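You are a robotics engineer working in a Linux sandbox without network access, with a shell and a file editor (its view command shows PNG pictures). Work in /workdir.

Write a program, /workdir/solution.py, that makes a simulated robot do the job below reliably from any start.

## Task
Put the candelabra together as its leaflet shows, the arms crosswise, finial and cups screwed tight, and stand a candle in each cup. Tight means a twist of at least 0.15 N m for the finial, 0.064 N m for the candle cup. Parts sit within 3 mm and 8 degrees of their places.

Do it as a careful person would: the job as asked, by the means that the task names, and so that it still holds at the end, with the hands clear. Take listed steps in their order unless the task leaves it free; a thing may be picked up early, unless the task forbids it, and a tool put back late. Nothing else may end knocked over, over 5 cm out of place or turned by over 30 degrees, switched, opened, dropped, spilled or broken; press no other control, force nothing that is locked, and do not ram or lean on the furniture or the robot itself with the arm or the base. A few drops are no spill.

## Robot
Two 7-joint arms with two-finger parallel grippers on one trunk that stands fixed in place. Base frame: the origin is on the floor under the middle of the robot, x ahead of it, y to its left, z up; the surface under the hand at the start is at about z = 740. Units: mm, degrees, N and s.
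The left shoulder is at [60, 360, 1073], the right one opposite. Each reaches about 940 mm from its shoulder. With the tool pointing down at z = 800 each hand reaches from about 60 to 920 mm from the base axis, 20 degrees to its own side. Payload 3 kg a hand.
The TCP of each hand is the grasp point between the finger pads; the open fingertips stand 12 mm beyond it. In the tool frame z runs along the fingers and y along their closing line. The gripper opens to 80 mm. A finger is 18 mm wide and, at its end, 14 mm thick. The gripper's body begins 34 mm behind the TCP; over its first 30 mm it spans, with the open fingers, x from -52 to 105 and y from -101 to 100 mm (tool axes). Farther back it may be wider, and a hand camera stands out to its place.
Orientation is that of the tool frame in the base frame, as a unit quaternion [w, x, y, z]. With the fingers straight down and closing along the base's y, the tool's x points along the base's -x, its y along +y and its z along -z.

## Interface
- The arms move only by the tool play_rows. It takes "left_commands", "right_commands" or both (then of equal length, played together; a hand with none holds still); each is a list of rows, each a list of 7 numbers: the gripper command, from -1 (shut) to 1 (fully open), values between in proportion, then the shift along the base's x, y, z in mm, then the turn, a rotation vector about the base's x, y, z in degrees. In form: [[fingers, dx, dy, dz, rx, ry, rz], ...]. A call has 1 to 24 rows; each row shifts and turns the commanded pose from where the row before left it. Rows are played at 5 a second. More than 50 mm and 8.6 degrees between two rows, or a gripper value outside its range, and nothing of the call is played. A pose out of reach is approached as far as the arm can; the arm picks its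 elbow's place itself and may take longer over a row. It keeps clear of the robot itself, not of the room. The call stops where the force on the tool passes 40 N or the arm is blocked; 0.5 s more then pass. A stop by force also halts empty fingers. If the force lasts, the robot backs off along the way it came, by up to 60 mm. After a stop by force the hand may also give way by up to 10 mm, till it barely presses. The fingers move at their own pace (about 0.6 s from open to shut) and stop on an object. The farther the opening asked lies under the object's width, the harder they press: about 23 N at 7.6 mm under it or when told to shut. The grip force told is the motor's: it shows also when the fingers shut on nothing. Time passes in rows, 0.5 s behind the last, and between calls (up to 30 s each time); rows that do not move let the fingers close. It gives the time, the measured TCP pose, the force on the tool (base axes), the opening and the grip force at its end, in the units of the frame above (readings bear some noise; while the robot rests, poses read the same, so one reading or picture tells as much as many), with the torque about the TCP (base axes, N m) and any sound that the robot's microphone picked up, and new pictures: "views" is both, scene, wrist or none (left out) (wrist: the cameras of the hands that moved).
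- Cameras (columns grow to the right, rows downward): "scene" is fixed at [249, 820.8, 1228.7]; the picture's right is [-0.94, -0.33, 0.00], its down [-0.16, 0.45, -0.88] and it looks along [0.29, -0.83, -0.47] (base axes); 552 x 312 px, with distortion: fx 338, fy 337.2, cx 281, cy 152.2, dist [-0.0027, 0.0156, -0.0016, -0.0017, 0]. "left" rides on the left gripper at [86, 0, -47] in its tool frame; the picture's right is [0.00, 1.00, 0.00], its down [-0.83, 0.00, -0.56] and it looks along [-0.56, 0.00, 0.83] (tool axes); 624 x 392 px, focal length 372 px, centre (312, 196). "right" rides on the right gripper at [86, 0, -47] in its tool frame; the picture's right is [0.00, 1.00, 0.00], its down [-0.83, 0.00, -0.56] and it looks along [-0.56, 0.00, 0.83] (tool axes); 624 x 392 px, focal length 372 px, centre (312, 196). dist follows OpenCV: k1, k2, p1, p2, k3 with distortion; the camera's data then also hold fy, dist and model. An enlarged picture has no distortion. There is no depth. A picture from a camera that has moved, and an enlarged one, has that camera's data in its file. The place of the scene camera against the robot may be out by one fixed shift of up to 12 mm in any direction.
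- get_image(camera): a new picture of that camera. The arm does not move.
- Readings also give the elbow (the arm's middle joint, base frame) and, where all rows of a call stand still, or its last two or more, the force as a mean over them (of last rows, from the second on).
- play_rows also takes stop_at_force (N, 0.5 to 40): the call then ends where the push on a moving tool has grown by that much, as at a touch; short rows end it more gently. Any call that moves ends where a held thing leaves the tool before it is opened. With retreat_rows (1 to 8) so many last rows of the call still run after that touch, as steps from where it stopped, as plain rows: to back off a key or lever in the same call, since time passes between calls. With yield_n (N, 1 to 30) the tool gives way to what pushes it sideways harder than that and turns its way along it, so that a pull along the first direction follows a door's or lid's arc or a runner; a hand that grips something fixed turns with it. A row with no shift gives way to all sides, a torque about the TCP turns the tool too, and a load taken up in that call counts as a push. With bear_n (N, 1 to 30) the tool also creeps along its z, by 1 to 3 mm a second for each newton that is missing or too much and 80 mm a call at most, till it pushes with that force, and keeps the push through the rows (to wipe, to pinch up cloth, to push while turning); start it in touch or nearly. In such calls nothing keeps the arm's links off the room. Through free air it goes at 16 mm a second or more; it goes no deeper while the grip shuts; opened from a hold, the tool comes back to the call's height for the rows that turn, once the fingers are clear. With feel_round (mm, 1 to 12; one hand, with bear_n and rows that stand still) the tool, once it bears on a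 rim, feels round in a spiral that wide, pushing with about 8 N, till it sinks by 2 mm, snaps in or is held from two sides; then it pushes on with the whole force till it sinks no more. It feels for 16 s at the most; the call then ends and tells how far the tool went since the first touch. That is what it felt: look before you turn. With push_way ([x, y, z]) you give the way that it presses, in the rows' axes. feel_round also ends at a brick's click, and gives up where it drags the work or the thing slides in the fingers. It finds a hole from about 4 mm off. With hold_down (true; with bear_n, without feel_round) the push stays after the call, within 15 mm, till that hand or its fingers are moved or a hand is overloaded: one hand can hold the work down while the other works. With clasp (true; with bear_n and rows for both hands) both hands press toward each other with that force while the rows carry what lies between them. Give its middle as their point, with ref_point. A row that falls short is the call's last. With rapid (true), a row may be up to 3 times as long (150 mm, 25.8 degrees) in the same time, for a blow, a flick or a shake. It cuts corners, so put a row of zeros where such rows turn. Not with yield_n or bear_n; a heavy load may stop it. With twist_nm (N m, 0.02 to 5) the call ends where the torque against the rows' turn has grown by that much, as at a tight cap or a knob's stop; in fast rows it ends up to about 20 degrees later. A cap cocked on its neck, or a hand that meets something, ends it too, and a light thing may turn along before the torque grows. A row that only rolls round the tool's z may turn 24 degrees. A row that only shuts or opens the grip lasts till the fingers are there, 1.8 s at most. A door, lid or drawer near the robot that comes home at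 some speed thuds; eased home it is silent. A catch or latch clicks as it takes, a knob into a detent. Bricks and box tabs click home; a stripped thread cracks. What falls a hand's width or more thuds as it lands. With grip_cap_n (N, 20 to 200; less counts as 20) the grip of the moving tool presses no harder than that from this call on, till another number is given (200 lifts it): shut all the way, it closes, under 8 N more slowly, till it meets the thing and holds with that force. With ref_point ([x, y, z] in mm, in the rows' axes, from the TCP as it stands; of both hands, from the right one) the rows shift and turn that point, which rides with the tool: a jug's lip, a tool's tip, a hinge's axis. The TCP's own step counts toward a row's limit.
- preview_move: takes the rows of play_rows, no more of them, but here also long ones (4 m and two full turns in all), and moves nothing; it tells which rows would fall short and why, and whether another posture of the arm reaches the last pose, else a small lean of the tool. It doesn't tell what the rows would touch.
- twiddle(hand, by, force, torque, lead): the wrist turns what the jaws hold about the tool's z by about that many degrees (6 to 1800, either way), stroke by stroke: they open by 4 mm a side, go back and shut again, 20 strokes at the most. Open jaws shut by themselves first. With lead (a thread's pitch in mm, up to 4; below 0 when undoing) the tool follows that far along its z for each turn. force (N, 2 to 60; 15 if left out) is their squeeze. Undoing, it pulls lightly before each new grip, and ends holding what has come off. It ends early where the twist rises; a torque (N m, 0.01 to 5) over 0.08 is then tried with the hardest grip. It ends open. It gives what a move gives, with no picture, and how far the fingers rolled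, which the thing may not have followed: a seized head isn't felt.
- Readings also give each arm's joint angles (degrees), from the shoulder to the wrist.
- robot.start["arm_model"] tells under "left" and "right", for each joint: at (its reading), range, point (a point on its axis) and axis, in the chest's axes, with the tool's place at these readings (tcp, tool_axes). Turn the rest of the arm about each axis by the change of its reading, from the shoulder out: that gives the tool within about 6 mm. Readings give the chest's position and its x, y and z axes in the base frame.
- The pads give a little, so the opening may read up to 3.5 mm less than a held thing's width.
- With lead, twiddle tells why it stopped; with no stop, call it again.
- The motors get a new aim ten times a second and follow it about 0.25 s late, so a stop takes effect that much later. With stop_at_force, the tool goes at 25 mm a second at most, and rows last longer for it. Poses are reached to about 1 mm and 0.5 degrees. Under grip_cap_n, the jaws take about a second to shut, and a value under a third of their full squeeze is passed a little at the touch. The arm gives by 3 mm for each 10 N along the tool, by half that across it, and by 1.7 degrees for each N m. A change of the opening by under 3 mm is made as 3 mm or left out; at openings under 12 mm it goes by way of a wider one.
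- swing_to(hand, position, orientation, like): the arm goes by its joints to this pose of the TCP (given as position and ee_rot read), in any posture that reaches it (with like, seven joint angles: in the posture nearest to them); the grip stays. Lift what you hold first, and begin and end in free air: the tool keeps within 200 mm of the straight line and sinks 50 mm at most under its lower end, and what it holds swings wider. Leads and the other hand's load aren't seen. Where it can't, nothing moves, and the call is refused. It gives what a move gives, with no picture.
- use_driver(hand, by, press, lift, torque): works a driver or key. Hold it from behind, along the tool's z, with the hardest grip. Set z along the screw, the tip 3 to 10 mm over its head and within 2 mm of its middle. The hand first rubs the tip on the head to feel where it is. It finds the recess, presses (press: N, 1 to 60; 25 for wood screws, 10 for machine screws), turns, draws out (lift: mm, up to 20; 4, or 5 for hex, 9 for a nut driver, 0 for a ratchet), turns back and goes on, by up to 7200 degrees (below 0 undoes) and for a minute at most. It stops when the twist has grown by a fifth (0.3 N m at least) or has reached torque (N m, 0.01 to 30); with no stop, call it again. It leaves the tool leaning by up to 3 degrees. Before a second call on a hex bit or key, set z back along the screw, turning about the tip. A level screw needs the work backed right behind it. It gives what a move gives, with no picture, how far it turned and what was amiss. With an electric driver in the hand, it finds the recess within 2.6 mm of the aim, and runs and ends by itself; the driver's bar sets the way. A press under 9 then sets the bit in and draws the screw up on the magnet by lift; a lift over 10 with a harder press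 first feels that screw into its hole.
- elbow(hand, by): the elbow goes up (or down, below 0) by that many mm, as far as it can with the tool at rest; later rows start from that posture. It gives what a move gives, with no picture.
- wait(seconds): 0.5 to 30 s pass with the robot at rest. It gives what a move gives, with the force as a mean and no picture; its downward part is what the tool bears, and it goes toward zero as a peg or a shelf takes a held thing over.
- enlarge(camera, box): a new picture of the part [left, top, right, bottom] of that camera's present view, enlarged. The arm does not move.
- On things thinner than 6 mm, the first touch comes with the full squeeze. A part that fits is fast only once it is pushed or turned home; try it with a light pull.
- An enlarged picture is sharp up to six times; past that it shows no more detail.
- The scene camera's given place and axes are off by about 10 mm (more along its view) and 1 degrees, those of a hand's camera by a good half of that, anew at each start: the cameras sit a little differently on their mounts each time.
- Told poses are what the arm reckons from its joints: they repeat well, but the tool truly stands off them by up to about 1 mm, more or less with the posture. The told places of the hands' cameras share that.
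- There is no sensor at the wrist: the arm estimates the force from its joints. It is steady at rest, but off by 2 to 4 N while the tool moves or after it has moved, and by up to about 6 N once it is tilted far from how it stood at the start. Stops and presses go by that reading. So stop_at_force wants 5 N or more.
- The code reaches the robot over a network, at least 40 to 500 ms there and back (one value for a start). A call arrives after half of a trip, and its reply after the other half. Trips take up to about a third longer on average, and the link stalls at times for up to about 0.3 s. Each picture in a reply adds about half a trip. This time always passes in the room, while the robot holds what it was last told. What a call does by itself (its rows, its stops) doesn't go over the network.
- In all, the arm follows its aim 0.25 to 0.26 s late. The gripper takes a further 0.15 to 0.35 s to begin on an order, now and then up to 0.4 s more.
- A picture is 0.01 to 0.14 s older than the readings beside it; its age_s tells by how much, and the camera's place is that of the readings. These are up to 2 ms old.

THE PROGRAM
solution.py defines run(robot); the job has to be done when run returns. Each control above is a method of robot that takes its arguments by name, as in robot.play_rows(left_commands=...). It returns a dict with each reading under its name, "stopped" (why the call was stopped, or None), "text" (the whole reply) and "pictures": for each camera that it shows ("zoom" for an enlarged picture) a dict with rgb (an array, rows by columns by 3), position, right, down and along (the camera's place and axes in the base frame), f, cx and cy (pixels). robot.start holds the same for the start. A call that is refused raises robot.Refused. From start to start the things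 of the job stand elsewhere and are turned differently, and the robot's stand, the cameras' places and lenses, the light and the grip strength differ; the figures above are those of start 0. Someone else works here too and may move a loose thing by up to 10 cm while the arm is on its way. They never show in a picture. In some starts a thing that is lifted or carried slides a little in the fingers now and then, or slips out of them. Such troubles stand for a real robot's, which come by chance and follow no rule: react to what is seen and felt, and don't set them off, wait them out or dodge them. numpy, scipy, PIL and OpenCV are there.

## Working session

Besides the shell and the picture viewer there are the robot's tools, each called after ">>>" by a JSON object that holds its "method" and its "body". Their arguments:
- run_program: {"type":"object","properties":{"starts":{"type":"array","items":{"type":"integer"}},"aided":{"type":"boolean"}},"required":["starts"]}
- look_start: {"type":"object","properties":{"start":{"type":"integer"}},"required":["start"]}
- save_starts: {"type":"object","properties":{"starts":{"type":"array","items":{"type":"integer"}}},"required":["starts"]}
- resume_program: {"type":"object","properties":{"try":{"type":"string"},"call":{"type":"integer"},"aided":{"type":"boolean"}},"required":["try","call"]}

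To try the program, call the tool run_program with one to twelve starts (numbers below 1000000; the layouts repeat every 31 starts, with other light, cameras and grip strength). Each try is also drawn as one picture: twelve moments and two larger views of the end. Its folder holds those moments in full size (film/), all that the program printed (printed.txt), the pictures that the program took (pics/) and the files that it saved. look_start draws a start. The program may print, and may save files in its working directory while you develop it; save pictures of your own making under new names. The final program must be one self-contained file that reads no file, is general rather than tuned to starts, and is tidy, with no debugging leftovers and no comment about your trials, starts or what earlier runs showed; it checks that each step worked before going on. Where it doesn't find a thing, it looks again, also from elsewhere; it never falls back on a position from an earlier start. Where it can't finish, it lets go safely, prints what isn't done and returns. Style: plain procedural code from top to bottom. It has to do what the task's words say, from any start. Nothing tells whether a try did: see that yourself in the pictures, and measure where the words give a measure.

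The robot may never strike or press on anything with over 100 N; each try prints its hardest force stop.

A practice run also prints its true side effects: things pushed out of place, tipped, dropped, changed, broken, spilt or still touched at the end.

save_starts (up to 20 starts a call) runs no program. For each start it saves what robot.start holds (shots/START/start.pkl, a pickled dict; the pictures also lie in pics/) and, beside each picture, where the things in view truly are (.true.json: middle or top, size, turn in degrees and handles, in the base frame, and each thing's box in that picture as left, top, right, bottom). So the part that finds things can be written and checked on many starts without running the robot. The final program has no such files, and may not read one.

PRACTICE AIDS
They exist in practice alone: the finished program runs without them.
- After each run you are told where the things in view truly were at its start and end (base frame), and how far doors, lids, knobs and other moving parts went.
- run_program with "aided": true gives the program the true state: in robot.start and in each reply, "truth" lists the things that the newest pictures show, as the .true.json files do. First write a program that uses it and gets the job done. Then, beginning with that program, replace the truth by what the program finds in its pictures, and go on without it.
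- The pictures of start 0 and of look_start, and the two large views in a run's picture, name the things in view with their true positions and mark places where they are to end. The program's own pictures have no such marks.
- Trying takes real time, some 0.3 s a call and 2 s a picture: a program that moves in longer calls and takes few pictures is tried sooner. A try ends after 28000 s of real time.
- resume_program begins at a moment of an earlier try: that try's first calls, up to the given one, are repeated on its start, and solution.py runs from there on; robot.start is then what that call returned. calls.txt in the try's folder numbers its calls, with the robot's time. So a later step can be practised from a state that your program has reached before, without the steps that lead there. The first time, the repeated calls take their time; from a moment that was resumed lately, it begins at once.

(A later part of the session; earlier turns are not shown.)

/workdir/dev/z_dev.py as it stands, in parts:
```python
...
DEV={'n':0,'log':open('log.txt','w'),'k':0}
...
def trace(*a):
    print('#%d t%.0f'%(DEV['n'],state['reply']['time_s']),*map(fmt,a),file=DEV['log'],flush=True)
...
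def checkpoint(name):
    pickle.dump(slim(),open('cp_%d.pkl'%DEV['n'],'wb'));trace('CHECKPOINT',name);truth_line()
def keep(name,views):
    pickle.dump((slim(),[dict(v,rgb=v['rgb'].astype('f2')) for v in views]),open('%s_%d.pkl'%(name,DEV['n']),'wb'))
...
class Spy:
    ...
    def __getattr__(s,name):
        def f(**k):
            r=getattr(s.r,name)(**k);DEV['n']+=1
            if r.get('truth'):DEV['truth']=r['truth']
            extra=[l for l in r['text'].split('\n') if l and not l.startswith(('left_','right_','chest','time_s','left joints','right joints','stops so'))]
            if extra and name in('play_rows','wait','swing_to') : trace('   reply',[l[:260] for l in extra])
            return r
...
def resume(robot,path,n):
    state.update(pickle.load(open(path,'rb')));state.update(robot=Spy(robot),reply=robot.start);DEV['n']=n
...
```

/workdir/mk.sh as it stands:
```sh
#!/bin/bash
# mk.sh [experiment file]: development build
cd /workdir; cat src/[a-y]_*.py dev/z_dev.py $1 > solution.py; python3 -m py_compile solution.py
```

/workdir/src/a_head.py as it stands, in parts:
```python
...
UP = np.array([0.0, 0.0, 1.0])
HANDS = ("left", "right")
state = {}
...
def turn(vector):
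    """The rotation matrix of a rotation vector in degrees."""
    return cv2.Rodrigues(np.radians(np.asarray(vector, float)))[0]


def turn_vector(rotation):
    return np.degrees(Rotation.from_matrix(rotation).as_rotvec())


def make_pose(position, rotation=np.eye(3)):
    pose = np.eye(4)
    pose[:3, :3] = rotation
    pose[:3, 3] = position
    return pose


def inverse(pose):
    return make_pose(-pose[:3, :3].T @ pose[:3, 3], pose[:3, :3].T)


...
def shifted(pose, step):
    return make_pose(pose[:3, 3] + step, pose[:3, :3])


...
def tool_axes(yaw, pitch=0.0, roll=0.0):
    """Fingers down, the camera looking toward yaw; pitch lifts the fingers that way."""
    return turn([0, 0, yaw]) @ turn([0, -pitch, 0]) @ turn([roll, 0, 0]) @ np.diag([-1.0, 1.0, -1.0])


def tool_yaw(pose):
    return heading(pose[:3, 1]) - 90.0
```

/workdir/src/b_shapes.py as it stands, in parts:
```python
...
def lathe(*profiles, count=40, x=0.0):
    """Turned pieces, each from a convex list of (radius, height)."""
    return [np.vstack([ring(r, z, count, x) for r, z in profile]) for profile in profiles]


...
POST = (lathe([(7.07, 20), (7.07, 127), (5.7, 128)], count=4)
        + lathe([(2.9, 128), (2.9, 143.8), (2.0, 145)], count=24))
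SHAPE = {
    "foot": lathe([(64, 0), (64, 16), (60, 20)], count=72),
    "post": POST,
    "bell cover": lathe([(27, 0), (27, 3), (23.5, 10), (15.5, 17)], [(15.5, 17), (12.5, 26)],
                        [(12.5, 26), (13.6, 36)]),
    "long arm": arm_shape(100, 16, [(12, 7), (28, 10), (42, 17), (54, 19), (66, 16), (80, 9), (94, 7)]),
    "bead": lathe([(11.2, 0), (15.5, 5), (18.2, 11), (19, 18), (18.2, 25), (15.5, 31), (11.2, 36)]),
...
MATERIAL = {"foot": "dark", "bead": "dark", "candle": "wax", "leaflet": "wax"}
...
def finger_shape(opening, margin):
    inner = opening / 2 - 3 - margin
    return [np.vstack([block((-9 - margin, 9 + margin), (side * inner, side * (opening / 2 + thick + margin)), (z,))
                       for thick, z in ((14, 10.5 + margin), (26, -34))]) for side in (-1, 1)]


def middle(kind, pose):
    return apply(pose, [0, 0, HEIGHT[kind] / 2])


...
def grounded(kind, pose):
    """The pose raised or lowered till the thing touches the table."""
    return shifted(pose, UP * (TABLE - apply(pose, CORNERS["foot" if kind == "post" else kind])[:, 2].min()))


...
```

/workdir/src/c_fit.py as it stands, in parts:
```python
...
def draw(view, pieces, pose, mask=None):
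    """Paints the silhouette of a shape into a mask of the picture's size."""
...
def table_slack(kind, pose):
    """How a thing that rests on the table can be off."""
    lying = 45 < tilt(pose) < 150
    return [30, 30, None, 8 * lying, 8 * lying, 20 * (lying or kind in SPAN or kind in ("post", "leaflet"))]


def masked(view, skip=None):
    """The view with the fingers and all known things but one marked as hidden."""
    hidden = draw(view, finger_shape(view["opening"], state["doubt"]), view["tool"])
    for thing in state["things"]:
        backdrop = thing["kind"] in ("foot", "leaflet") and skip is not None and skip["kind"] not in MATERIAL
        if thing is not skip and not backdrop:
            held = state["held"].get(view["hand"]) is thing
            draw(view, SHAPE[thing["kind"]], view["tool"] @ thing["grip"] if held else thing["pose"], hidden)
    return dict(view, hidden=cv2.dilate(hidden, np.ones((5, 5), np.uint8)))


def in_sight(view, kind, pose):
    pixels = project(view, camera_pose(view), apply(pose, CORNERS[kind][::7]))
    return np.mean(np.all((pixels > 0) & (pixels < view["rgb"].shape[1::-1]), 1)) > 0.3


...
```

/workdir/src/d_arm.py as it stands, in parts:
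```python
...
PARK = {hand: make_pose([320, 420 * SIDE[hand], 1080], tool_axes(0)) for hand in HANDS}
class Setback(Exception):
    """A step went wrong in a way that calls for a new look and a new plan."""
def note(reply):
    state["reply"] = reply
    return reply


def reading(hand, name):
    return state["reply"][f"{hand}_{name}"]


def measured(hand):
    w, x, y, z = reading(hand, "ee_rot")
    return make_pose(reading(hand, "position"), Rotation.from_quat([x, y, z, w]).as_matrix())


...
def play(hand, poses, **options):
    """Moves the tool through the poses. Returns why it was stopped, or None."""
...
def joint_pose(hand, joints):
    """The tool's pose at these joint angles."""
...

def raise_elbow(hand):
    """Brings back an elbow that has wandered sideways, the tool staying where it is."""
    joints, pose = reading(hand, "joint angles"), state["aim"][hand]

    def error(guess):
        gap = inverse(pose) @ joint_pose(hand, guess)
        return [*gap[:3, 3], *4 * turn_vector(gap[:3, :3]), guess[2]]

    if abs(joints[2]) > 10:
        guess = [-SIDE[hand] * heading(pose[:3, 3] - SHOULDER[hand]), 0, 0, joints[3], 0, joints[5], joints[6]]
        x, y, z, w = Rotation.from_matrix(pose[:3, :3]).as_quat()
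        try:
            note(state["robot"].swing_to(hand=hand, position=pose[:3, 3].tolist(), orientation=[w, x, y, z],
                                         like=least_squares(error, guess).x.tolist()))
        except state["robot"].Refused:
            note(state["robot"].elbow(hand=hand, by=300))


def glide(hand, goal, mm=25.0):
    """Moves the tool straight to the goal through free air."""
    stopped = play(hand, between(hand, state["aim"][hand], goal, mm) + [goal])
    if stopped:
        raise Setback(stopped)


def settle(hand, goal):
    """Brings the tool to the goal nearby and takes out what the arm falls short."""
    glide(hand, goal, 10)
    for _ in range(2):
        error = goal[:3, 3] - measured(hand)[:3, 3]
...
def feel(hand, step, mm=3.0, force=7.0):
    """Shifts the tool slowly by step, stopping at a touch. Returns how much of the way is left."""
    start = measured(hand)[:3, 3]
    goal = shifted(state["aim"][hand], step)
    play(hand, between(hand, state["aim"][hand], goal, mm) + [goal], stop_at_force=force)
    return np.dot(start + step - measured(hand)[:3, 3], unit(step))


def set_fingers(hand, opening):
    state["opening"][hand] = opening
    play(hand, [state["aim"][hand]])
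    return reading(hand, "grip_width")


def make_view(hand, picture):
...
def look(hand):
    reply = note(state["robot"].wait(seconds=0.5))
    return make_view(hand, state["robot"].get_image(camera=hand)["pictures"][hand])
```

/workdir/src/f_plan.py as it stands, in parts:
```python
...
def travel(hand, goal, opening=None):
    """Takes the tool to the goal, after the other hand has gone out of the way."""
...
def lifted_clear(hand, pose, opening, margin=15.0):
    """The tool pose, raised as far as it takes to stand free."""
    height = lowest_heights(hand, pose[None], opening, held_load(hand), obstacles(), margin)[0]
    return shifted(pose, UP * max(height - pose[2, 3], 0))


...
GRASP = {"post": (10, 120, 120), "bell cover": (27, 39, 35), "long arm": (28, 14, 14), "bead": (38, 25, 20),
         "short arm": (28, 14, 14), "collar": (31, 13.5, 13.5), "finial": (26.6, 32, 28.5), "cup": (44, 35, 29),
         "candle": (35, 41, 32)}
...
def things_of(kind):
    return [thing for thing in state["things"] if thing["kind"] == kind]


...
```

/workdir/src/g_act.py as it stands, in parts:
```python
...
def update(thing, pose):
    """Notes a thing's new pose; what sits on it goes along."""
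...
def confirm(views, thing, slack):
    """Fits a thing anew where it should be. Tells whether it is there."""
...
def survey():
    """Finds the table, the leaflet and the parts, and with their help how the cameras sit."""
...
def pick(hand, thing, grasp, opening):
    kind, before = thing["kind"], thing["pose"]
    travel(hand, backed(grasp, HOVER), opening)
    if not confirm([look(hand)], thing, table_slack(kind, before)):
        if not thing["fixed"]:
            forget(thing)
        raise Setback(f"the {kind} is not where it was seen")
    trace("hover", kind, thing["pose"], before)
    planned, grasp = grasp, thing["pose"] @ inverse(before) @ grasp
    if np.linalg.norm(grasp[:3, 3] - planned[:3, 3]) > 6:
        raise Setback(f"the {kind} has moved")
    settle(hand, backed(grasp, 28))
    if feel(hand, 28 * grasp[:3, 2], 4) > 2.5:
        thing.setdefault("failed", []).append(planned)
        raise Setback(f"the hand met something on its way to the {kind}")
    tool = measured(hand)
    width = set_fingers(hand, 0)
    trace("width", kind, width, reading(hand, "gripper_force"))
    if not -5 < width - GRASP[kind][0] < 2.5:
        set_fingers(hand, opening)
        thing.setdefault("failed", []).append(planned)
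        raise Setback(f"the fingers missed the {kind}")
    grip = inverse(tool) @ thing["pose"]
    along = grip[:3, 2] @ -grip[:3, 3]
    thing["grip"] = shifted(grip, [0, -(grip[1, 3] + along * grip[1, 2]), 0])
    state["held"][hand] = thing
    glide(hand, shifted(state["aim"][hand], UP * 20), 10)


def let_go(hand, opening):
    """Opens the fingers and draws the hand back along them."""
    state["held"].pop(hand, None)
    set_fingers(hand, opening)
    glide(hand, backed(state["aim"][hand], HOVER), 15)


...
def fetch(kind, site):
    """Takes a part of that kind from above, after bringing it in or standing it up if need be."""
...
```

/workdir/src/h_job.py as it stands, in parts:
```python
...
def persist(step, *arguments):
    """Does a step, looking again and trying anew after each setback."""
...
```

View /workdir/v.png

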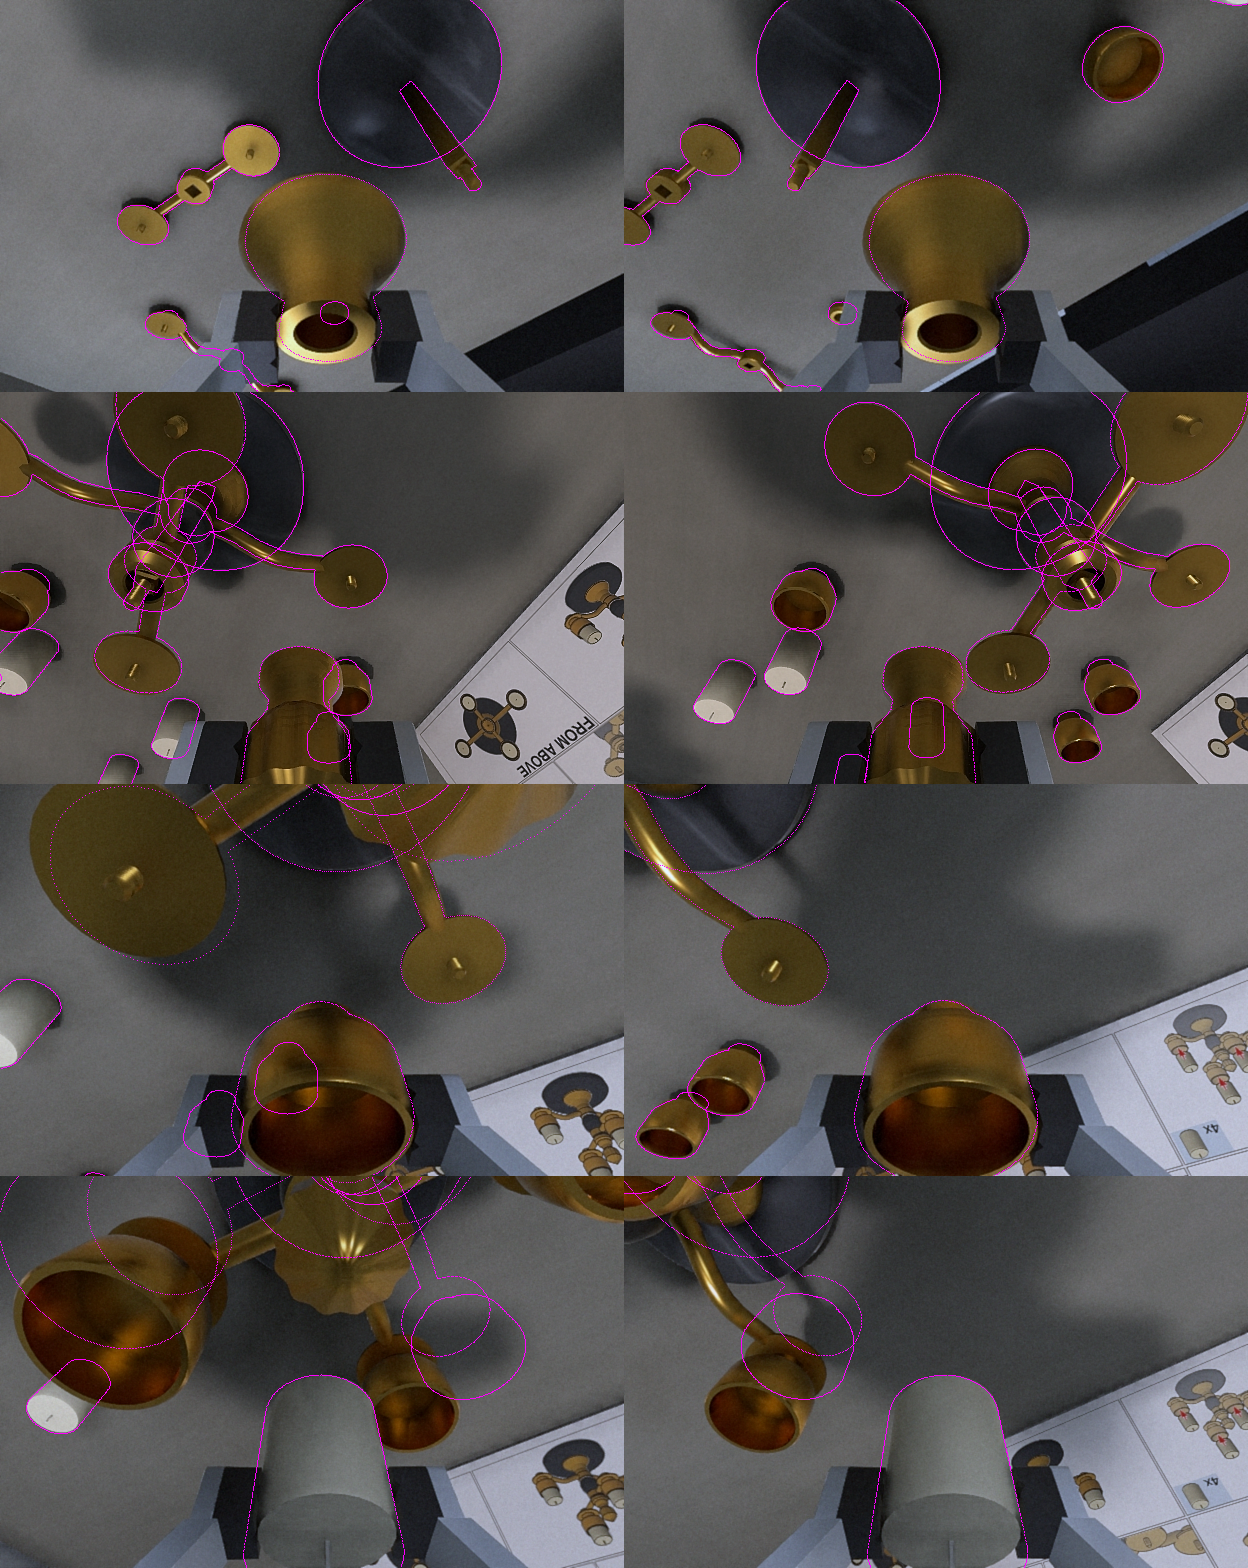

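```bash
cd /workdir; cat > dev/e10.py <<'E'
def experiment(robot):
    resume(robot,'/workdir/runs/016_start3/cp_270.pkl',270)
    r=state['robot'];h='left'
    def tl(t):
        note(r.wait(seconds=0.5))
        r.get_image(camera='scene')
        T={t['name']:t for t in DEV['truth']}
        trace(t,measured(h)[:3,3],'yaw',tool_yaw(measured(h)),'F',reading(h,'ft_force'),'T',reading(h,'ft_torque'),'w',reading(h,'grip_width'),reading(h,'gripper_force'),[(n[-6:],T[n]['yaw'],T[n]['foot_top_z'][0]) for n in('finial','candelabra foot') if n in T])
    def tw(**k):
        t0=state['reply']['time_s']
        reply=note(r.twiddle(hand=h,**k));state['aim'][h]=measured(h)
        trace('twiddle',k,'dt',reply['time_s']-t0,[l for l in reply["text"].split("\n") if not l.startswith(("left_", "right_", "chest", "time"))]);tl('  ');return reply
    tl('start')
    tw(by=100,lead=1);tw(by=100,lead=1);tw(by=30,lead=1)
    for i in range(5):
        if 'stopped' in tw(by=1800,lead=1)['text']:break
    state['opening'][h]=36
    y=tool_yaw(state['aim'][h])
    glide(h,make_pose(state['aim'][h][:3,3],tool_axes(40)))
    tl('open');set_fingers(h,0);tl('shut')
    play(h,[state['aim'][h]]*3,bear_n=22);state['aim'][h]=measured(h);tl('bear')
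    for i in range(26):
        a=state['aim'][h]
        play(h,[make_pose(a[:3,3],turn([0,0,-3 if i<12 else -6])@a[:3,:3])]*2);tl('turn %d'%i)
E
./mk.sh dev/e10.py
```

```text
(no output)
```

>>> {"method": "resume_program", "body": {"try": "runs/016_start3", "call": 270, "aided": true}}

```text
start 3: the program ran to its end; ended at 682 s after 107 calls; force stops 2, the hardest at 41 N; side effects: cb finial is still touched; picture: runs/017_start3/film.png
truly, at the start (base frame, mm): candelabra foot middle [615.0, -89.0, 813.0], turned -78.0 degrees; bell cover middle [769.0, -47.0, 758.0], turned 105.0 degrees; long arm middle [463.0, 307.0, 752.0], turned -8.0 degrees; black bead middle [801.0, 225.0, 758.0], turned 67.0 degrees; short arm middle [640.0, 120.0, 751.0], turned 79.0 degrees; collar middle [432.0, 156.0, 746.0], turned -35.0 degrees; votive candle middle [410.0, -337.0, 763.0], turned -47.0 degrees; votive candle middle [558.0, -450.0, 763.0], turned 24.0 degrees; votive candle middle [463.0, -273.0, 763.0], turned 173.0 degrees; votive candle middle [606.0, -320.0, 763.0], turned -13.0 degrees; finial middle [817.0, 368.0, 753.0], turned 51.0 degrees; candle cup middle [460.0, -200.0, 759.0], turned 13.0 degrees; candle cup middle [759.0, -278.0, 759.0], turned -90.0 degrees; candle cup middle [791.0, -472.0, 759.0], turned 13.0 degrees; candle cup middle [743.0, -198.0, 759.0], turned 77.0 degrees
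truly, at the end (base frame, mm): candelabra foot middle [576.0, -61.0, 812.0], turned -104.0 degrees; bell cover middle [577.0, -60.0, 778.0], turned 96.0 degrees; long arm middle [576.0, -61.0, 808.0], turned -14.0 degrees; black bead middle [576.0, -61.0, 828.0], turned 52.0 degrees; short arm middle [577.0, -61.0, 857.0], turned 76.0 degrees; collar middle [577.0, -60.0, 866.0], turned -47.0 degrees; votive candle middle [410.0, -337.0, 763.0], turned -47.0 degrees; votive candle middle [558.0, -450.0, 763.0], turned 24.0 degrees; votive candle middle [463.0, -273.0, 763.0], turned 173.0 degrees; votive candle middle [606.0, -320.0, 763.0], turned -13.0 degrees; finial middle [576.0, -61.0, 896.0], turned -51.0 degrees; candle cup middle [460.0, -200.0, 759.0], turned 13.0 degrees; candle cup middle [759.0, -278.0, 759.0], turned -90.0 degrees; candle cup middle [791.0, -472.0, 759.0], turned 13.0 degrees; candle cup middle [743.0, -198.0, 759.0], turned 77.0 degrees; candelabra leaflet middle [952.0, -50.0, 873.0], turned -90.0 degrees
```

```bash
cd /workdir; cat runs/017_start3/log.txt | cut -c1-300 | grep -v "stops so far: 2, the hardest at 41 N'\]$"
```

```text
#272 t403 start [577.0, -57.2, 911.6] yaw -68.20 F [1.4, -2.9, -0.7] T [0.13, 0.14, 0.11] w 26.00 30.00 [('finial', 103.0, 878.0), ('a foot', -90.0, 740.0)]
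#273 t410 twiddle {'by': 100, 'lead': 1} dt 7.40 ['stops so far: 2, the hardest at 41 N', 'fingers rolled: 100.0', 'strokes: 2']
#275 t411    [576.8, -56.8, 911.1] yaw -168.22 F [-2.1, -1.0, -1.0] T [0.13, -0.16, 0.17] w 41.30 0.00 [('finial', 0.0, 878.0), ('a foot', -90.0, 740.0)]
#276 t428 twiddle {'by': 100, 'lead': 1} dt 16.60 ['stops so far: 2, the hardest at 41 N', 'fingers rolled: 100.0', 'strokes: 3']
#278 t429    [577.8, -60.2, 910.9] yaw -208.36 F [0.8, 0.3, -0.8] T [0.05, 0.16, -0.02] w 41.30 0.10 [('finial', -103.0, 878.0), ('a foot', -90.0, 740.0)]
#279 t435 twiddle {'by': 30, 'lead': 1} dt 6.30 ['stops so far: 2, the hardest at 41 N', 'fingers rolled: 30.0', 'strokes: 1']
#281 t436    [578.0, -60.2, 911.2] yaw -238.06 F [-0.1, -1.9, -0.7] T [0.18, 0.0, 0.01] w 40.90 0.20 [('finial', -133.0, 877.0), ('a foot', -90.0, 740.0)]
#282 t502 twiddle {'by': 1800, 'lead': 1} dt 66.20 ['stops so far: 2, the hardest at 41 N', 'fingers rolled: 920.0', 'strokes: 6']
#284 t503    [578.7, -60.3, 909.6] yaw -258.30 F [1.4, -0.4, -2.3] T [0.15, 0.18, 0.05] w 40.90 0.10 [('finial', 26.0, 875.0), ('a foot', -90.0, 740.0)]
#285 t568 twiddle {'by': 1800, 'lead': 1} dt 64.10 ['stops so far: 2, the hardest at 41 N', 'fingers rolled: 900.0', 'strokes: 6']
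#287 t569    [577.7, -60.1, 908.7] yaw -259.22 F [1.3, -1.0, -2.7] T [0.16, 0.15, 0.16] w 40.70 0.10 [('finial', -155.0, 872.0), ('a foot', -91.0, 740.0)]
#288 t613 twiddle {'by': 1800, 'lead': 1} dt 44.60 ['stops so far: 2, the hardest at 41 N', 'fingers rolled: 248.0', 'strokes: 5', 'stopped: it turns too hard, or the strokes slip, at about 0.46 N m']
#290 t614    [575.5, -60.8, 908.1] yaw -27.85 F [0.2, -0.7, -1.1] T [0.07, 0.09, -0.1] w 40.30 0.10 [('finial', -38.0, 872.0), ('a foot', -103.0, 740.0)]
#293 t618 open [575.4, -61.0, 908.0] yaw 40.13 F [0.3, 0.6, -1.4] T [-0.05, 0.09, -0.01] w 36.30 0.00 [('finial', -38.0, 872.0), ('a foot', -103.0, 740.0)]
#296 t621 shut [575.0, -60.5, 908.0] yaw 39.99 F [-2.5, 2.8, 0.9] T [-0.02, 0.11, -0.06] w 25.80 29.60 [('finial', -38.0, 872.0), ('a foot', -102.0, 740.0)]
#299 t623 bear [575.1, -60.7, 907.9] yaw 39.88 F [-8.2, 6.7, 21.0] T [0.18, 0.08, -0.09] w 25.80 30.80 [('finial', -38.0, 872.0), ('a foot', -102.0, 740.0)]
#302 t626 turn 0 [575.3, -60.7, 907.4] yaw 37.45 F [-7.5, 5.5, 20.1] T [0.24, 0.22, 0.09] w 25.80 29.90 [('finial', -38.0, 872.0), ('a foot', -102.0, 740.0)]
#305 t628 turn 1 [575.3, -61.0, 906.7] yaw 34.55 F [-5.8, 6.8, 17.8] T [0.09, 0.29, 0.29] w 25.80 30.10 [('finial', -38.0, 872.0), ('a foot', -103.0, 740.0)]
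#308 t630 turn 2 [575.7, -60.9, 906.1] yaw 31.80 F [-6.2, 6.3, 14.6] T [0.06, 0.18, 0.29] w 25.90 30.20 [('finial', -39.0, 872.0), ('a foot', -103.0, 740.0)]
#311 t632 turn 3 [575.8, -60.9, 905.7] yaw 28.49 F [-6.0, 4.8, 15.3] T [0.36, 0.09, 0.39] w 26.00 29.90 [('finial', -40.0, 872.0), ('a foot', -103.0, 740.0)]
#314 t634 turn 4 [576.1, -60.8, 905.1] yaw 25.41 F [-5.0, 5.0, 13.1] T [0.24, 0.21, 0.18] w 26.20 30.20 [('finial', -41.0, 872.0), ('a foot', -103.0, 740.0)]
#317 t637 turn 5 [576.4, -60.8, 904.6] yaw 22.48 F [-5.6, 5.7, 15.4] T [0.16, 0.08, 0.22] w 26.30 30.10 [('finial', -41.0, 872.0), ('a foot', -103.0, 740.0)]
#320 t639 turn 6 [576.3, -60.6, 903.9] yaw 19.34 F [-3.1, 4.4, 13.6] T [0.09, 0.14, 0.12] w 26.50 30.30 [('finial', -41.0, 872.0), ('a foot', -103.0, 740.0)]
#323 t641 turn 7 [576.3, -60.7, 903.5] yaw 16.44 F [-6.4, 3.9, 12.0] T [0.34, -0.03, 0.03] w 26.30 30.80 [('finial', -41.0, 872.0), ('a foot', -103.0, 740.0)]
#326 t643 turn 8 [576.3, -61.1, 903.1] yaw 13.21 F [-4.5, 4.7, 13.3] T [0.16, 0.06, 0.17] w 26.20 29.60 [('finial', -41.0, 872.0), ('a foot', -103.0, 740.0)]
#329 t646 turn 9 [576.7, -60.9, 902.8] yaw 10.33 F [-1.9, -0.9, 10.0] T [0.16, -0.04, 0.19] w 26.20 30.30 [('finial', -41.0, 872.0), ('a foot', -103.0, 740.0)]
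#332 t648 turn 10 [576.9, -60.8, 902.7] yaw 7.45 F [-1.2, 0.4, 11.2] T [0.13, -0.08, 0.21] w 26.00 29.90 [('finial', -41.0, 872.0), ('a foot', -103.0, 740.0)]
#335 t650 turn 11 [576.4, -60.9, 902.6] yaw 4.36 F [-2.1, 2.1, 9.1] T [0.19, 0.02, 0.21] w 25.80 29.70 [('finial', -41.0, 872.0), ('a foot', -103.0, 740.0)]
#338 t652 turn 12 [576.7, -61.0, 902.6] yaw -1.03 F [0.2, 1.2, 10.5] T [0.07, 0.27, 0.48] w 25.90 29.80 [('finial', -45.0, 872.0), ('a foot', -103.0, 740.0)]
#341 t655 turn 13 [577.1, -61.2, 902.6] yaw -6.77 F [-0.4, 1.3, 9.6] T [0.13, 0.1, 0.47] w 26.20 30.60 [('finial', -48.0, 872.0), ('a foot', -103.0, 740.0)]
#344 t657 turn 14 [578.2, -61.7, 902.6] yaw -13.33 F [-0.5, 1.1, 9.4] T [-0.04, 0.04, 0.43] w 26.60 29.70 [('finial', -49.0, 872.0), ('a foot', -103.0, 740.0)]
#347 t659 turn 15 [577.0, -61.5, 902.7] yaw -19.23 F [0.7, 1.9, 9.0] T [0.14, 0.08, 0.47] w 26.60 29.60 [('finial', -49.0, 872.0), ('a foot', -103.0, 740.0)]
#350 t661 turn 16 [577.8, -62.0, 902.6] yaw -25.18 F [2.4, -1.8, 8.3] T [0.06, 0.2, 0.28] w 26.50 29.40 [('finial', -49.0, 872.0), ('a foot', -103.0, 740.0)]
#353 t664 turn 17 [577.1, -61.9, 902.7] yaw -31.58 F [0.2, 0.3, 8.9] T [0.09, 0.17, 0.17] w 26.00 29.90 [('finial', -49.0, 872.0), ('a foot', -103.0, 740.0)]
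#356 t666 turn 18 [577.0, -62.1, 902.6] yaw -37.09 F [-0.9, 2.7, 9.4] T [-0.1, 0.12, 0.5] w 26.20 30.20 [('finial', -49.0, 872.0), ('a foot', -104.0, 740.0)]
#359 t668 turn 19 [577.4, -62.7, 902.7] yaw -42.96 F [2.3, -1.3, 9.6] T [0.04, 0.18, 0.42] w 26.60 30.70 [('finial', -50.0, 872.0), ('a foot', -104.0, 740.0)]
#362 t670 turn 20 [576.7, -62.0, 902.9] yaw -49.29 F [-1.8, -0.1, 10.1] T [0.16, 0.18, 0.42] w 26.70 29.90 [('finial', -50.0, 872.0), ('a foot', -104.0, 740.0)]
#365 t672 turn 21 [577.1, -62.5, 902.6] yaw -55.28 F [-0.2, -0.3, 9.9] T [-0.1, 0.09, 0.27] w 26.60 30.10 [('finial', -50.0, 872.0), ('a foot', -104.0, 740.0)]
#368 t675 turn 22 [577.4, -63.2, 902.7] yaw -61.69 F [1.2, -2.9, 10.6] T [-0.07, 0.18, 0.22] w 26.30 30.10 [('finial', -50.0, 872.0), ('a foot', -104.0, 740.0)]
#371 t677 turn 23 [576.8, -62.9, 902.6] yaw -67.00 F [1.9, -0.7, 9.9] T [-0.13, 0.26, 0.39] w 26.00 30.00 [('finial', -51.0, 872.0), ('a foot', -104.0, 740.0)]
#374 t679 turn 24 [576.5, -62.5, 902.6] yaw -73.16 F [-1.2, 0.7, 11.4] T [0.07, 0.26, 0.42] w 26.60 29.40 [('finial', -51.0, 872.0), ('a foot', -104.0, 740.0)]
#377 t681 turn 25 [576.5, -61.9, 902.6] yaw -79.29 F [-2.5, 0.5, 10.5] T [0.04, 0.09, 0.36] w 26.70 30.50 [('finial', -51.0, 872.0), ('a foot', -104.0, 740.0)]
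```

```bash
cd /workdir; cat > dev/e11.py <<'E'
def experiment(robot):
    resume(robot,'/workdir/runs/016_start3/cp_354.pkl',354)
    r=state['robot'];h='right';state['held']={}
    def tl(t):
        note(r.wait(seconds=0.5))
        r.get_image(camera='scene')
        T=DEV['truth']
        cup=min([t for t in T if t['name']=='candle cup'],key=lambda t:np.hypot(*(t['centre'][:2]-measured(h)[:2,3])))
        foot=[t for t in T if 'foot' in t['name']][0]
        trace(t,measured(h)[:3,3],'yaw',tool_yaw(measured(h)),'F',reading(h,'ft_force'),'T',reading(h,'ft_torque')[2],'w',reading(h,'grip_width'),reading(h,'gripper_force'),'cup',cup['centre'],cup['yaw'],cup['foot_top_z'][0],'foot',foot['centre'],foot['yaw'])
    def tw(**k):
        t0=state['reply']['time_s']
        reply=note(r.twiddle(hand=h,**k));state['aim'][h]=measured(h)
        trace('twiddle',k,'dt',reply['time_s']-t0,[l for l in reply["text"].split("\n") if not l.startswith(("left_", "right_", "chest", "time","stops so"))]);tl('  ');return reply
    tl('start')
    set_fingers(h,54);tl('opened')
    centre=np.array([583.5,-2.5,measured(h)[2,3]])
    base=81+180*round((tool_yaw(measured(h))-81)/180)
    for i in range(16):
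        state['opening'][h]=54
        glide(h,make_pose([*centre[:2],state['aim'][h][2,3]],tool_axes(base+45)))
        if 'stopped' in tw(by=90,lead=1,torque=0.12)['text']:break
    state['opening'][h]=54
    glide(h,make_pose(state['aim'][h][:3,3],tool_axes(base+40)))
    tl('open');set_fingers(h,0);tl('shut')
    for i in range(14):
        a=state['aim'][h]
        play(h,[make_pose(a[:3,3],turn([0,0,-2])@a[:3,:3])]*2);tl('turn %d'%i)
    checkpoint('end')
E
./mk.sh dev/e11.py; sed -i "s/'left joints','right joints','stops so'/'left joints','right joints','stops so'/" dev/z_dev.py
```

```text
(no output)
```

>>> {"method": "resume_program", "body": {"try": "runs/016_start3", "call": 354, "aided": true}}

```text
start 3: the program ran to its end; ended at 1085 s after 101 calls; force stops 0; side effects: cb cup1 is still touched; picture: runs/018_start3/film.png
truly, at the start (base frame, mm): candelabra foot middle [615.0, -89.0, 813.0], turned -78.0 degrees; bell cover middle [769.0, -47.0, 758.0], turned 105.0 degrees; long arm middle [463.0, 307.0, 752.0], turned -8.0 degrees; black bead middle [801.0, 225.0, 758.0], turned 67.0 degrees; short arm middle [640.0, 120.0, 751.0], turned 79.0 degrees; collar middle [432.0, 156.0, 746.0], turned -35.0 degrees; votive candle middle [410.0, -337.0, 763.0], turned -47.0 degrees; votive candle middle [558.0, -450.0, 763.0], turned 24.0 degrees; votive candle middle [463.0, -273.0, 763.0], turned 173.0 degrees; votive candle middle [606.0, -320.0, 763.0], turned -13.0 degrees; finial middle [817.0, 368.0, 753.0], turned 51.0 degrees; candle cup middle [460.0, -200.0, 759.0], turned 13.0 degrees; candle cup middle [759.0, -278.0, 759.0], turned -90.0 degrees; candle cup middle [791.0, -472.0, 759.0], turned 13.0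 degrees; candle cup middle [743.0, -198.0, 759.0], turned 77.0 degrees
truly, at the end (base frame, mm): candelabra foot middle [552.0, -67.0, 816.0], turned -121.0 degrees; bell cover middle [553.0, -68.0, 782.0], turned 79.0 degrees; long arm middle [552.0, -67.0, 812.0], turned -31.0 degrees; black bead middle [551.0, -66.0, 832.0], turned 35.0 degrees; short arm middle [552.0, -64.0, 861.0], turned 59.0 degrees; collar middle [552.0, -63.0, 869.0], turned -64.0 degrees; votive candle middle [410.0, -337.0, 763.0], turned -47.0 degrees; votive candle middle [558.0, -450.0, 763.0], turned 24.0 degrees; votive candle middle [463.0, -273.0, 763.0], turned 173.0 degrees; votive candle middle [606.0, -320.0, 763.0], turned -13.0 degrees; finial middle [552.0, -62.0, 900.0], turned -129.0 degrees; candle cup middle [638.0, -117.0, 839.0], turned 62.0 degrees; candle cup middle [585.0, -8.0, 880.0], turned -93.0 degrees; candle cup middle [466.0, -14.0, 832.0], turned -120.0 degrees; candelabra leaflet middle [952.0, -50.0, 873.0], turned -90.0 degrees
```

```bash
cd /workdir; cat runs/018_start3/log.txt | cut -c1-230
```

```text
#356 t810 start [581.9, -1.5, 897.8] yaw -56.46 F [-0.1, 1.0, -0.2] T 0.05 w 41.90 28.70 cup [583.0, -3.0, 882.0] -71.00 863.00 foot [573.0, -67.0, 812.0] -99.00
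#359 t813 opened [581.9, -1.5, 897.8] yaw -56.46 F [-0.2, 0.5, -0.5] T 0.03 w 53.80 0.20 cup [583.0, -3.0, 882.0] -71.00 863.00 foot [573.0, -67.0, 812.0] -99.00
#361 t836 twiddle {'by': 90, 'lead': 1, 'torque': 0.12} dt 22.60 ['fingers rolled: 90.0', 'strokes: 2']
#363 t838    [583.0, -2.4, 897.9] yaw -24.24 F [0.5, 0.4, 0.3] T -0.16 w 63.80 0.00 cup [583.0, -3.0, 882.0] -160.00 863.00 foot [573.0, -66.0, 812.0] -99.00
#365 t862 twiddle {'by': 90, 'lead': 1, 'torque': 0.12} dt 22.60 ['fingers rolled: 90.0', 'strokes: 2']
#367 t863    [582.9, -2.4, 898.0] yaw -23.54 F [0.6, -0.7, -0.3] T -0.12 w 63.80 0.10 cup [583.0, -3.0, 882.0] 111.00 862.00 foot [573.0, -66.0, 812.0] -99.00
#369 t880 twiddle {'by': 90, 'lead': 1, 'torque': 0.12} dt 15.00 ['fingers rolled: 90.0', 'strokes: 2']
#371 t881    [582.8, -2.2, 897.4] yaw -83.84 F [1.3, 0.5, 0.0] T 0.11 w 63.80 0.00 cup [583.0, -3.0, 882.0] 21.00 862.00 foot [573.0, -66.0, 812.0] -99.00
#373 t898 twiddle {'by': 90, 'lead': 1, 'torque': 0.12} dt 14.40 ['fingers rolled: 90.0', 'strokes: 2']
#375 t899    [583.1, -2.3, 896.7] yaw -84.32 F [-0.3, 0.7, -1.0] T -0.03 w 63.80 0.10 cup [583.0, -3.0, 881.0] -70.00 862.00 foot [573.0, -66.0, 812.0] -99.00
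#377 t915 twiddle {'by': 90, 'lead': 1, 'torque': 0.12} dt 14.50 ['fingers rolled: 90.0', 'strokes: 2']
#379 t916    [583.3, -3.1, 896.6] yaw -83.68 F [0.1, 0.5, -0.9] T -0.01 w 63.80 0.00 cup [583.0, -3.0, 881.0] -159.00 862.00 foot [573.0, -66.0, 812.0] -99.00
#381 t933 twiddle {'by': 90, 'lead': 1, 'torque': 0.12} dt 14.80 ['fingers rolled: 90.0', 'strokes: 2']
#383 t934    [583.2, -2.6, 896.1] yaw -84.41 F [-0.7, 1.3, 1.9] T 0.00 w 63.80 0.10 cup [583.0, -3.0, 881.0] 110.00 861.00 foot [573.0, -66.0, 812.0] -99.00
#385 t951 twiddle {'by': 90, 'lead': 1, 'torque': 0.12} dt 14.60 ['fingers rolled: 90.0', 'strokes: 2']
#387 t952    [582.9, -1.9, 896.0] yaw -84.00 F [0.0, -0.2, 0.1] T 0.03 w 63.80 0.00 cup [583.0, -3.0, 881.0] 20.00 861.00 foot [573.0, -66.0, 812.0] -99.00
#389 t969 twiddle {'by': 90, 'lead': 1, 'torque': 0.12} dt 14.90 ['fingers rolled: 90.0', 'strokes: 2']
#391 t970    [582.7, -2.5, 895.9] yaw -83.84 F [-0.3, 0.7, 1.4] T 0.09 w 63.80 0.10 cup [583.0, -2.0, 880.0] -70.00 861.00 foot [573.0, -66.0, 812.0] -99.00
#393 t986 twiddle {'by': 90, 'lead': 1, 'torque': 0.12} dt 14.50 ['fingers rolled: 90.0', 'strokes: 2']
#395 t987    [582.8, -2.2, 896.0] yaw -84.57 F [-0.8, -0.7, 0.9] T -0.12 w 63.80 0.00 cup [583.0, -2.0, 880.0] -160.00 861.00 foot [573.0, -66.0, 812.0] -99.00
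#397 t1004 twiddle {'by': 90, 'lead': 1, 'torque': 0.12} dt 14.70 ['fingers rolled: 90.0', 'strokes: 2']
#399 t1005    [583.2, -2.6, 895.9] yaw -83.84 F [-0.5, -0.5, 1.4] T 0.04 w 64.00 0.00 cup [583.0, -2.0, 880.0] 110.00 860.00 foot [573.0, -66.0, 812.0] -99.00
#401 t1021 twiddle {'by': 90, 'lead': 1, 'torque': 0.12} dt 14.40 ['fingers rolled: 90.0', 'strokes: 2']
#403 t1022    [583.1, -1.6, 895.7] yaw -84.08 F [0.0, 0.1, 2.0] T -0.10 w 63.80 0.20 cup [583.0, -2.0, 880.0] 20.00 860.00 foot [573.0, -66.0, 812.0] -99.00
#405 t1047 twiddle {'by': 90, 'lead': 1, 'torque': 0.12} dt 22.50 ['fingers rolled: 44.0', 'strokes: 3', 'stopped: the twist at the wrist rose to the torque asked for']
#407 t1048    [583.1, -1.9, 895.9] yaw -82.71 F [0.6, 1.2, -0.2] T -0.04 w 63.80 0.20 cup [583.0, -2.0, 879.0] -68.00 860.00 foot [573.0, -66.0, 812.0] -99.00
#410 t1051 open [583.0, -1.5, 895.8] yaw -58.98 F [0.3, 0.4, 0.8] T 0.02 w 53.90 0.00 cup [583.0, -2.0, 879.0] -68.00 860.00 foot [573.0, -66.0, 812.0] -99.00
#413 t1054 shut [582.9, -1.6, 895.8] yaw -58.98 F [0.3, 0.5, 0.9] T 0.04 w 42.40 30.00 cup [583.0, -2.0, 879.0] -68.00 860.00 foot [573.0, -66.0, 812.0] -99.00
#416 t1056 turn 0 [583.0, -1.6, 895.8] yaw -60.77 F [0.4, 0.4, 0.9] T 0.08 w 42.40 30.60 cup [583.0, -2.0, 879.0] -70.00 860.00 foot [573.0, -66.0, 812.0] -99.00
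#419 t1058 turn 1 [583.1, -1.6, 895.8] yaw -62.26 F [1.6, -0.4, 1.2] T 0.35 w 42.40 29.90 cup [583.0, -2.0, 879.0] -72.00 860.00 foot [572.0, -66.0, 812.0] -100.00
#422 t1061 turn 2 [583.6, -1.9, 895.8] yaw -64.11 F [2.4, -2.4, 0.9] T 0.43 w 42.60 29.70 cup [584.0, -3.0, 879.0] -73.00 860.00 foot [572.0, -66.0, 812.0] -100.00
#425 t1063 turn 3 [583.5, -1.3, 895.7] yaw -66.08 F [1.1, 1.1, 0.3] T 0.42 w 42.70 30.00 cup [584.0, -3.0, 879.0] -73.00 860.00 foot [572.0, -66.0, 812.0] -101.00
#428 t1065 turn 4 [585.3, -4.0, 895.9] yaw -68.30 F [5.1, -1.0, 0.5] T 0.42 w 42.70 30.40 cup [586.0, -5.0, 880.0] -75.00 860.00 foot [572.0, -68.0, 813.0] -103.00
#431 t1067 turn 5 [585.8, -5.0, 895.8] yaw -70.78 F [3.8, -4.6, 1.7] T 0.24 w 42.70 29.80 cup [586.0, -7.0, 880.0] -77.00 860.00 foot [569.0, -69.0, 813.0] -105.00
#434 t1070 turn 6 [585.7, -5.4, 895.8] yaw -72.59 F [3.2, -4.3, 2.0] T 0.25 w 42.70 30.00 cup [586.0, -7.0, 880.0] -79.00 860.00 foot [568.0, -70.0, 813.0] -107.00
#437 t1072 turn 7 [585.3, -5.8, 895.9] yaw -74.89 F [1.9, -4.1, 1.7] T 0.21 w 42.70 30.10 cup [586.0, -8.0, 880.0] -81.00 860.00 foot [565.0, -70.0, 814.0] -109.00
#440 t1074 turn 8 [585.3, -5.4, 895.8] yaw -76.76 F [1.4, -4.4, 0.8] T 0.30 w 42.70 30.00 cup [586.0, -7.0, 880.0] -83.00 859.00 foot [563.0, -69.0, 814.0] -111.00
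#443 t1076 turn 9 [584.9, -5.3, 895.9] yaw -78.80 F [2.3, -3.2, 0.8] T 0.28 w 42.70 29.60 cup [586.0, -7.0, 880.0] -85.00 859.00 foot [560.0, -69.0, 815.0] -113.00
#446 t1078 turn 10 [584.5, -5.4, 896.0] yaw -80.92 F [1.5, -3.7, 1.5] T 0.25 w 42.70 30.30 cup [585.0, -8.0, 880.0] -87.00 859.00 foot [558.0, -69.0, 815.0] -115.00
#449 t1081 turn 11 [584.8, -5.1, 896.0] yaw -82.78 F [1.7, -4.6, 1.0] T 0.30 w 42.70 29.90 cup [585.0, -7.0, 880.0] -89.00 859.00 foot [556.0, -68.0, 815.0] -117.00
#452 t1083 turn 12 [584.4, -5.3, 896.4] yaw -84.73 F [1.9, -4.6, 0.9] T 0.22 w 42.70 29.60 cup [585.0, -8.0, 880.0] -91.00 859.00 foot [554.0, -67.0, 816.0] -119.00
#455 t1085 turn 13 [584.9, -5.1, 896.2] yaw -86.84 F [1.2, -4.4, 0.3] T 0.20 w 42.70 30.20 cup [585.0, -8.0, 880.0] -93.00 859.00 foot [552.0, -67.0, 816.0] -121.00
#455 t1085 CHECKPOINT end
#455 t1085   truth a foot[552, -67] y-121 t4 z738.0  cover[553, -68] y79 t4 z762.0 ng arm[552, -67] y-31 t4 z794.0 k bead[551, -66] y35 t4 z812.0 rt arm[552, -64] y59 t4 z844.0 collar[552, -63] y-64 t4 z862.0 finial[552, -62] y-12
```

```bash
cd /workdir; ls -l --time-style=full-iso runs/016_start3/ | awk '{print $7,$9}' | sort | sed -n '1p;$p'; python3 - <<'E'
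p='src/d_arm.py';s=open(p).read()
a=s.index('def raise_elbow(hand):');b=s.index('def glide(')
s=s[:a]+'''def raise_elbow(hand):
    """Brings back an elbow that has wandered sideways, in steps that barely move the tool."""
    pose = state["aim"][hand]
    x, y, z, w = Rotation.from_matrix(pose[:3, :3]).as_quat()
    lowest, highest = np.transpose(state["model"][hand]["range"])

    def error(angles, third):
        gap = inverse(pose) @ joint_pose(hand, angles)
        return [*gap[:3, 3], *4 * turn_vector(gap[:3, :3]), angles[2] - third]

    for _ in range(3):
        joints = np.array(reading(hand, "joint angles"))
        for share in (0.0, 0.5, 0.75) if abs(joints[2]) > 10 else ():
            goal = least_squares(error, joints, args=(share * joints[2],)).x
            if np.linalg.norm(error((joints + goal) / 2, 0)[:6]) < 5 and np.all((lowest + 4 < goal) & (goal < highest - 4)):
                break
        else:
            return
        try:
            reply = note(state["robot"].swing_to(hand=hand, position=pose[:3, 3].tolist(), orientation=[w, x, y, z], like=goal.tolist()))
        except state["robot"].Refused:
            return
        trace("elbow", joints[2], reading(hand, "joint angles")[2], np.abs(reading(hand, "joint angles") - goal).max())
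        if reply["stopped"]:
            state["aim"][hand] = measured(hand)
            raise Setback(reply["stopped"])


'''+s[b:]
open(p,'w').write(s)

p='src/b_shapes.py';s=open(p).read()
s=s.replace('''    "post": POST,
''','''    "post": POST,
    "tip": lathe([(7.07, 119), (7.07, 127), (5.7, 128)], count=4) + POST[1:],
    "stack": POST,
''')
open(p,'w').write(s)

p='src/c_fit.py';s=open(p).read()
a=s.index('def masked(');b=s.index('def in_sight(')
s=s[:a]+'''def masked(view, *skipped):
    """The view with the fingers and all known things but the skipped ones marked as hidden."""
    hidden = draw(view, finger_shape(view["opening"], state["doubt"]), view["tool"])
    for thing in state["things"]:
        backdrop = thing["kind"] in ("foot", "leaflet") and skipped and skipped[0]["kind"] not in MATERIAL
        if not backdrop and not any(thing is other for other in skipped):
            held = state["held"].get(view["hand"]) is thing
            draw(view, SHAPE[thing["kind"]], view["tool"] @ thing["grip"] if held else thing["pose"], hidden)
    return dict(view, hidden=cv2.dilate(hidden, np.ones((5, 5), np.uint8)))


'''+s[b:]
s=s.replace('kind in ("post", "leaflet"))]','kind in ("post", "stack", "leaflet"))]')
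open(p,'w').write(s)
s=open('src/b_shapes.py').read()
s=s.replace('''CORNERS["foot" if kind == "post" else kind]''','''CORNERS["foot" if kind in ("post", "stack") else kind]''')
open('src/b_shapes.py','w').write(s)

p='src/g_act.py';s=open(p).read()
s=s.replace('''    trace("width", kind, width, reading(hand, "gripper_force"))
''','''    trace("width", kind, width, reading(hand, "gripper_force"))
''').replace('''    state["held"][hand] = thing
    glide(''','''    state["held"][hand] = thing
    keep("held", [hover, look(hand)])
    glide(''').replace('''    if not confirm([look(hand)], thing, table_slack(kind, before)):''','''    hover = look(hand)
    if not confirm([hover], thing, table_slack(kind, before)):''')
open(p,'w').write(s)
E
cat > dev/e12.py <<'E'
def experiment(robot):
    # collect close-ups: take each kind, look, put it back
    r=Spy(robot)
    state.update(robot=r, reply=robot.start, model=robot.start["arm_model"], things=[], held={}, gain={}, doubt=9.0, mount={hand: np.eye(4) for hand in HANDS}, opening={hand: 80 for hand in HANDS})
    state["aim"] = {hand: measured(hand) for hand in HANDS}
    for hand in HANDS: make_view(hand, robot.start["pictures"][hand])
    survey();persist(prepare_site);checkpoint('site')
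    site=things_of('post')[0]['pose']
    def one(kind):
        hand,thing=fetch(kind,site)
        pose=thing['pose']
        views=[]
        for d in (60,-60):
            travel(hand,lifted_clear(hand,shifted(pose@inverse(thing['grip']),[0,d,120]),45));views.append(look(hand))
        keep('air',views)
        T=DEV['truth'];p=measured(hand)@thing['grip'];m=middle(kind,p)
        t=min(T,key=lambda t:np.linalg.norm(t['centre']-m));trace('truth held',t['name'],t['centre']-m,t['tilt'])
        travel(hand,shifted(pose@inverse(thing['grip']),UP*20));feel(hand,-UP*21,2,6);let_go(hand,GRASP[kind][0]+20)
    for kind in ('bell cover','long arm','bead','short arm','collar','finial','cup','candle'):
        persist(one,kind)
    for hand in HANDS: travel(hand,PARK[hand],80)
E
./mk.sh dev/e12.py
```

```text
 
01:51:33.979382439 film
```

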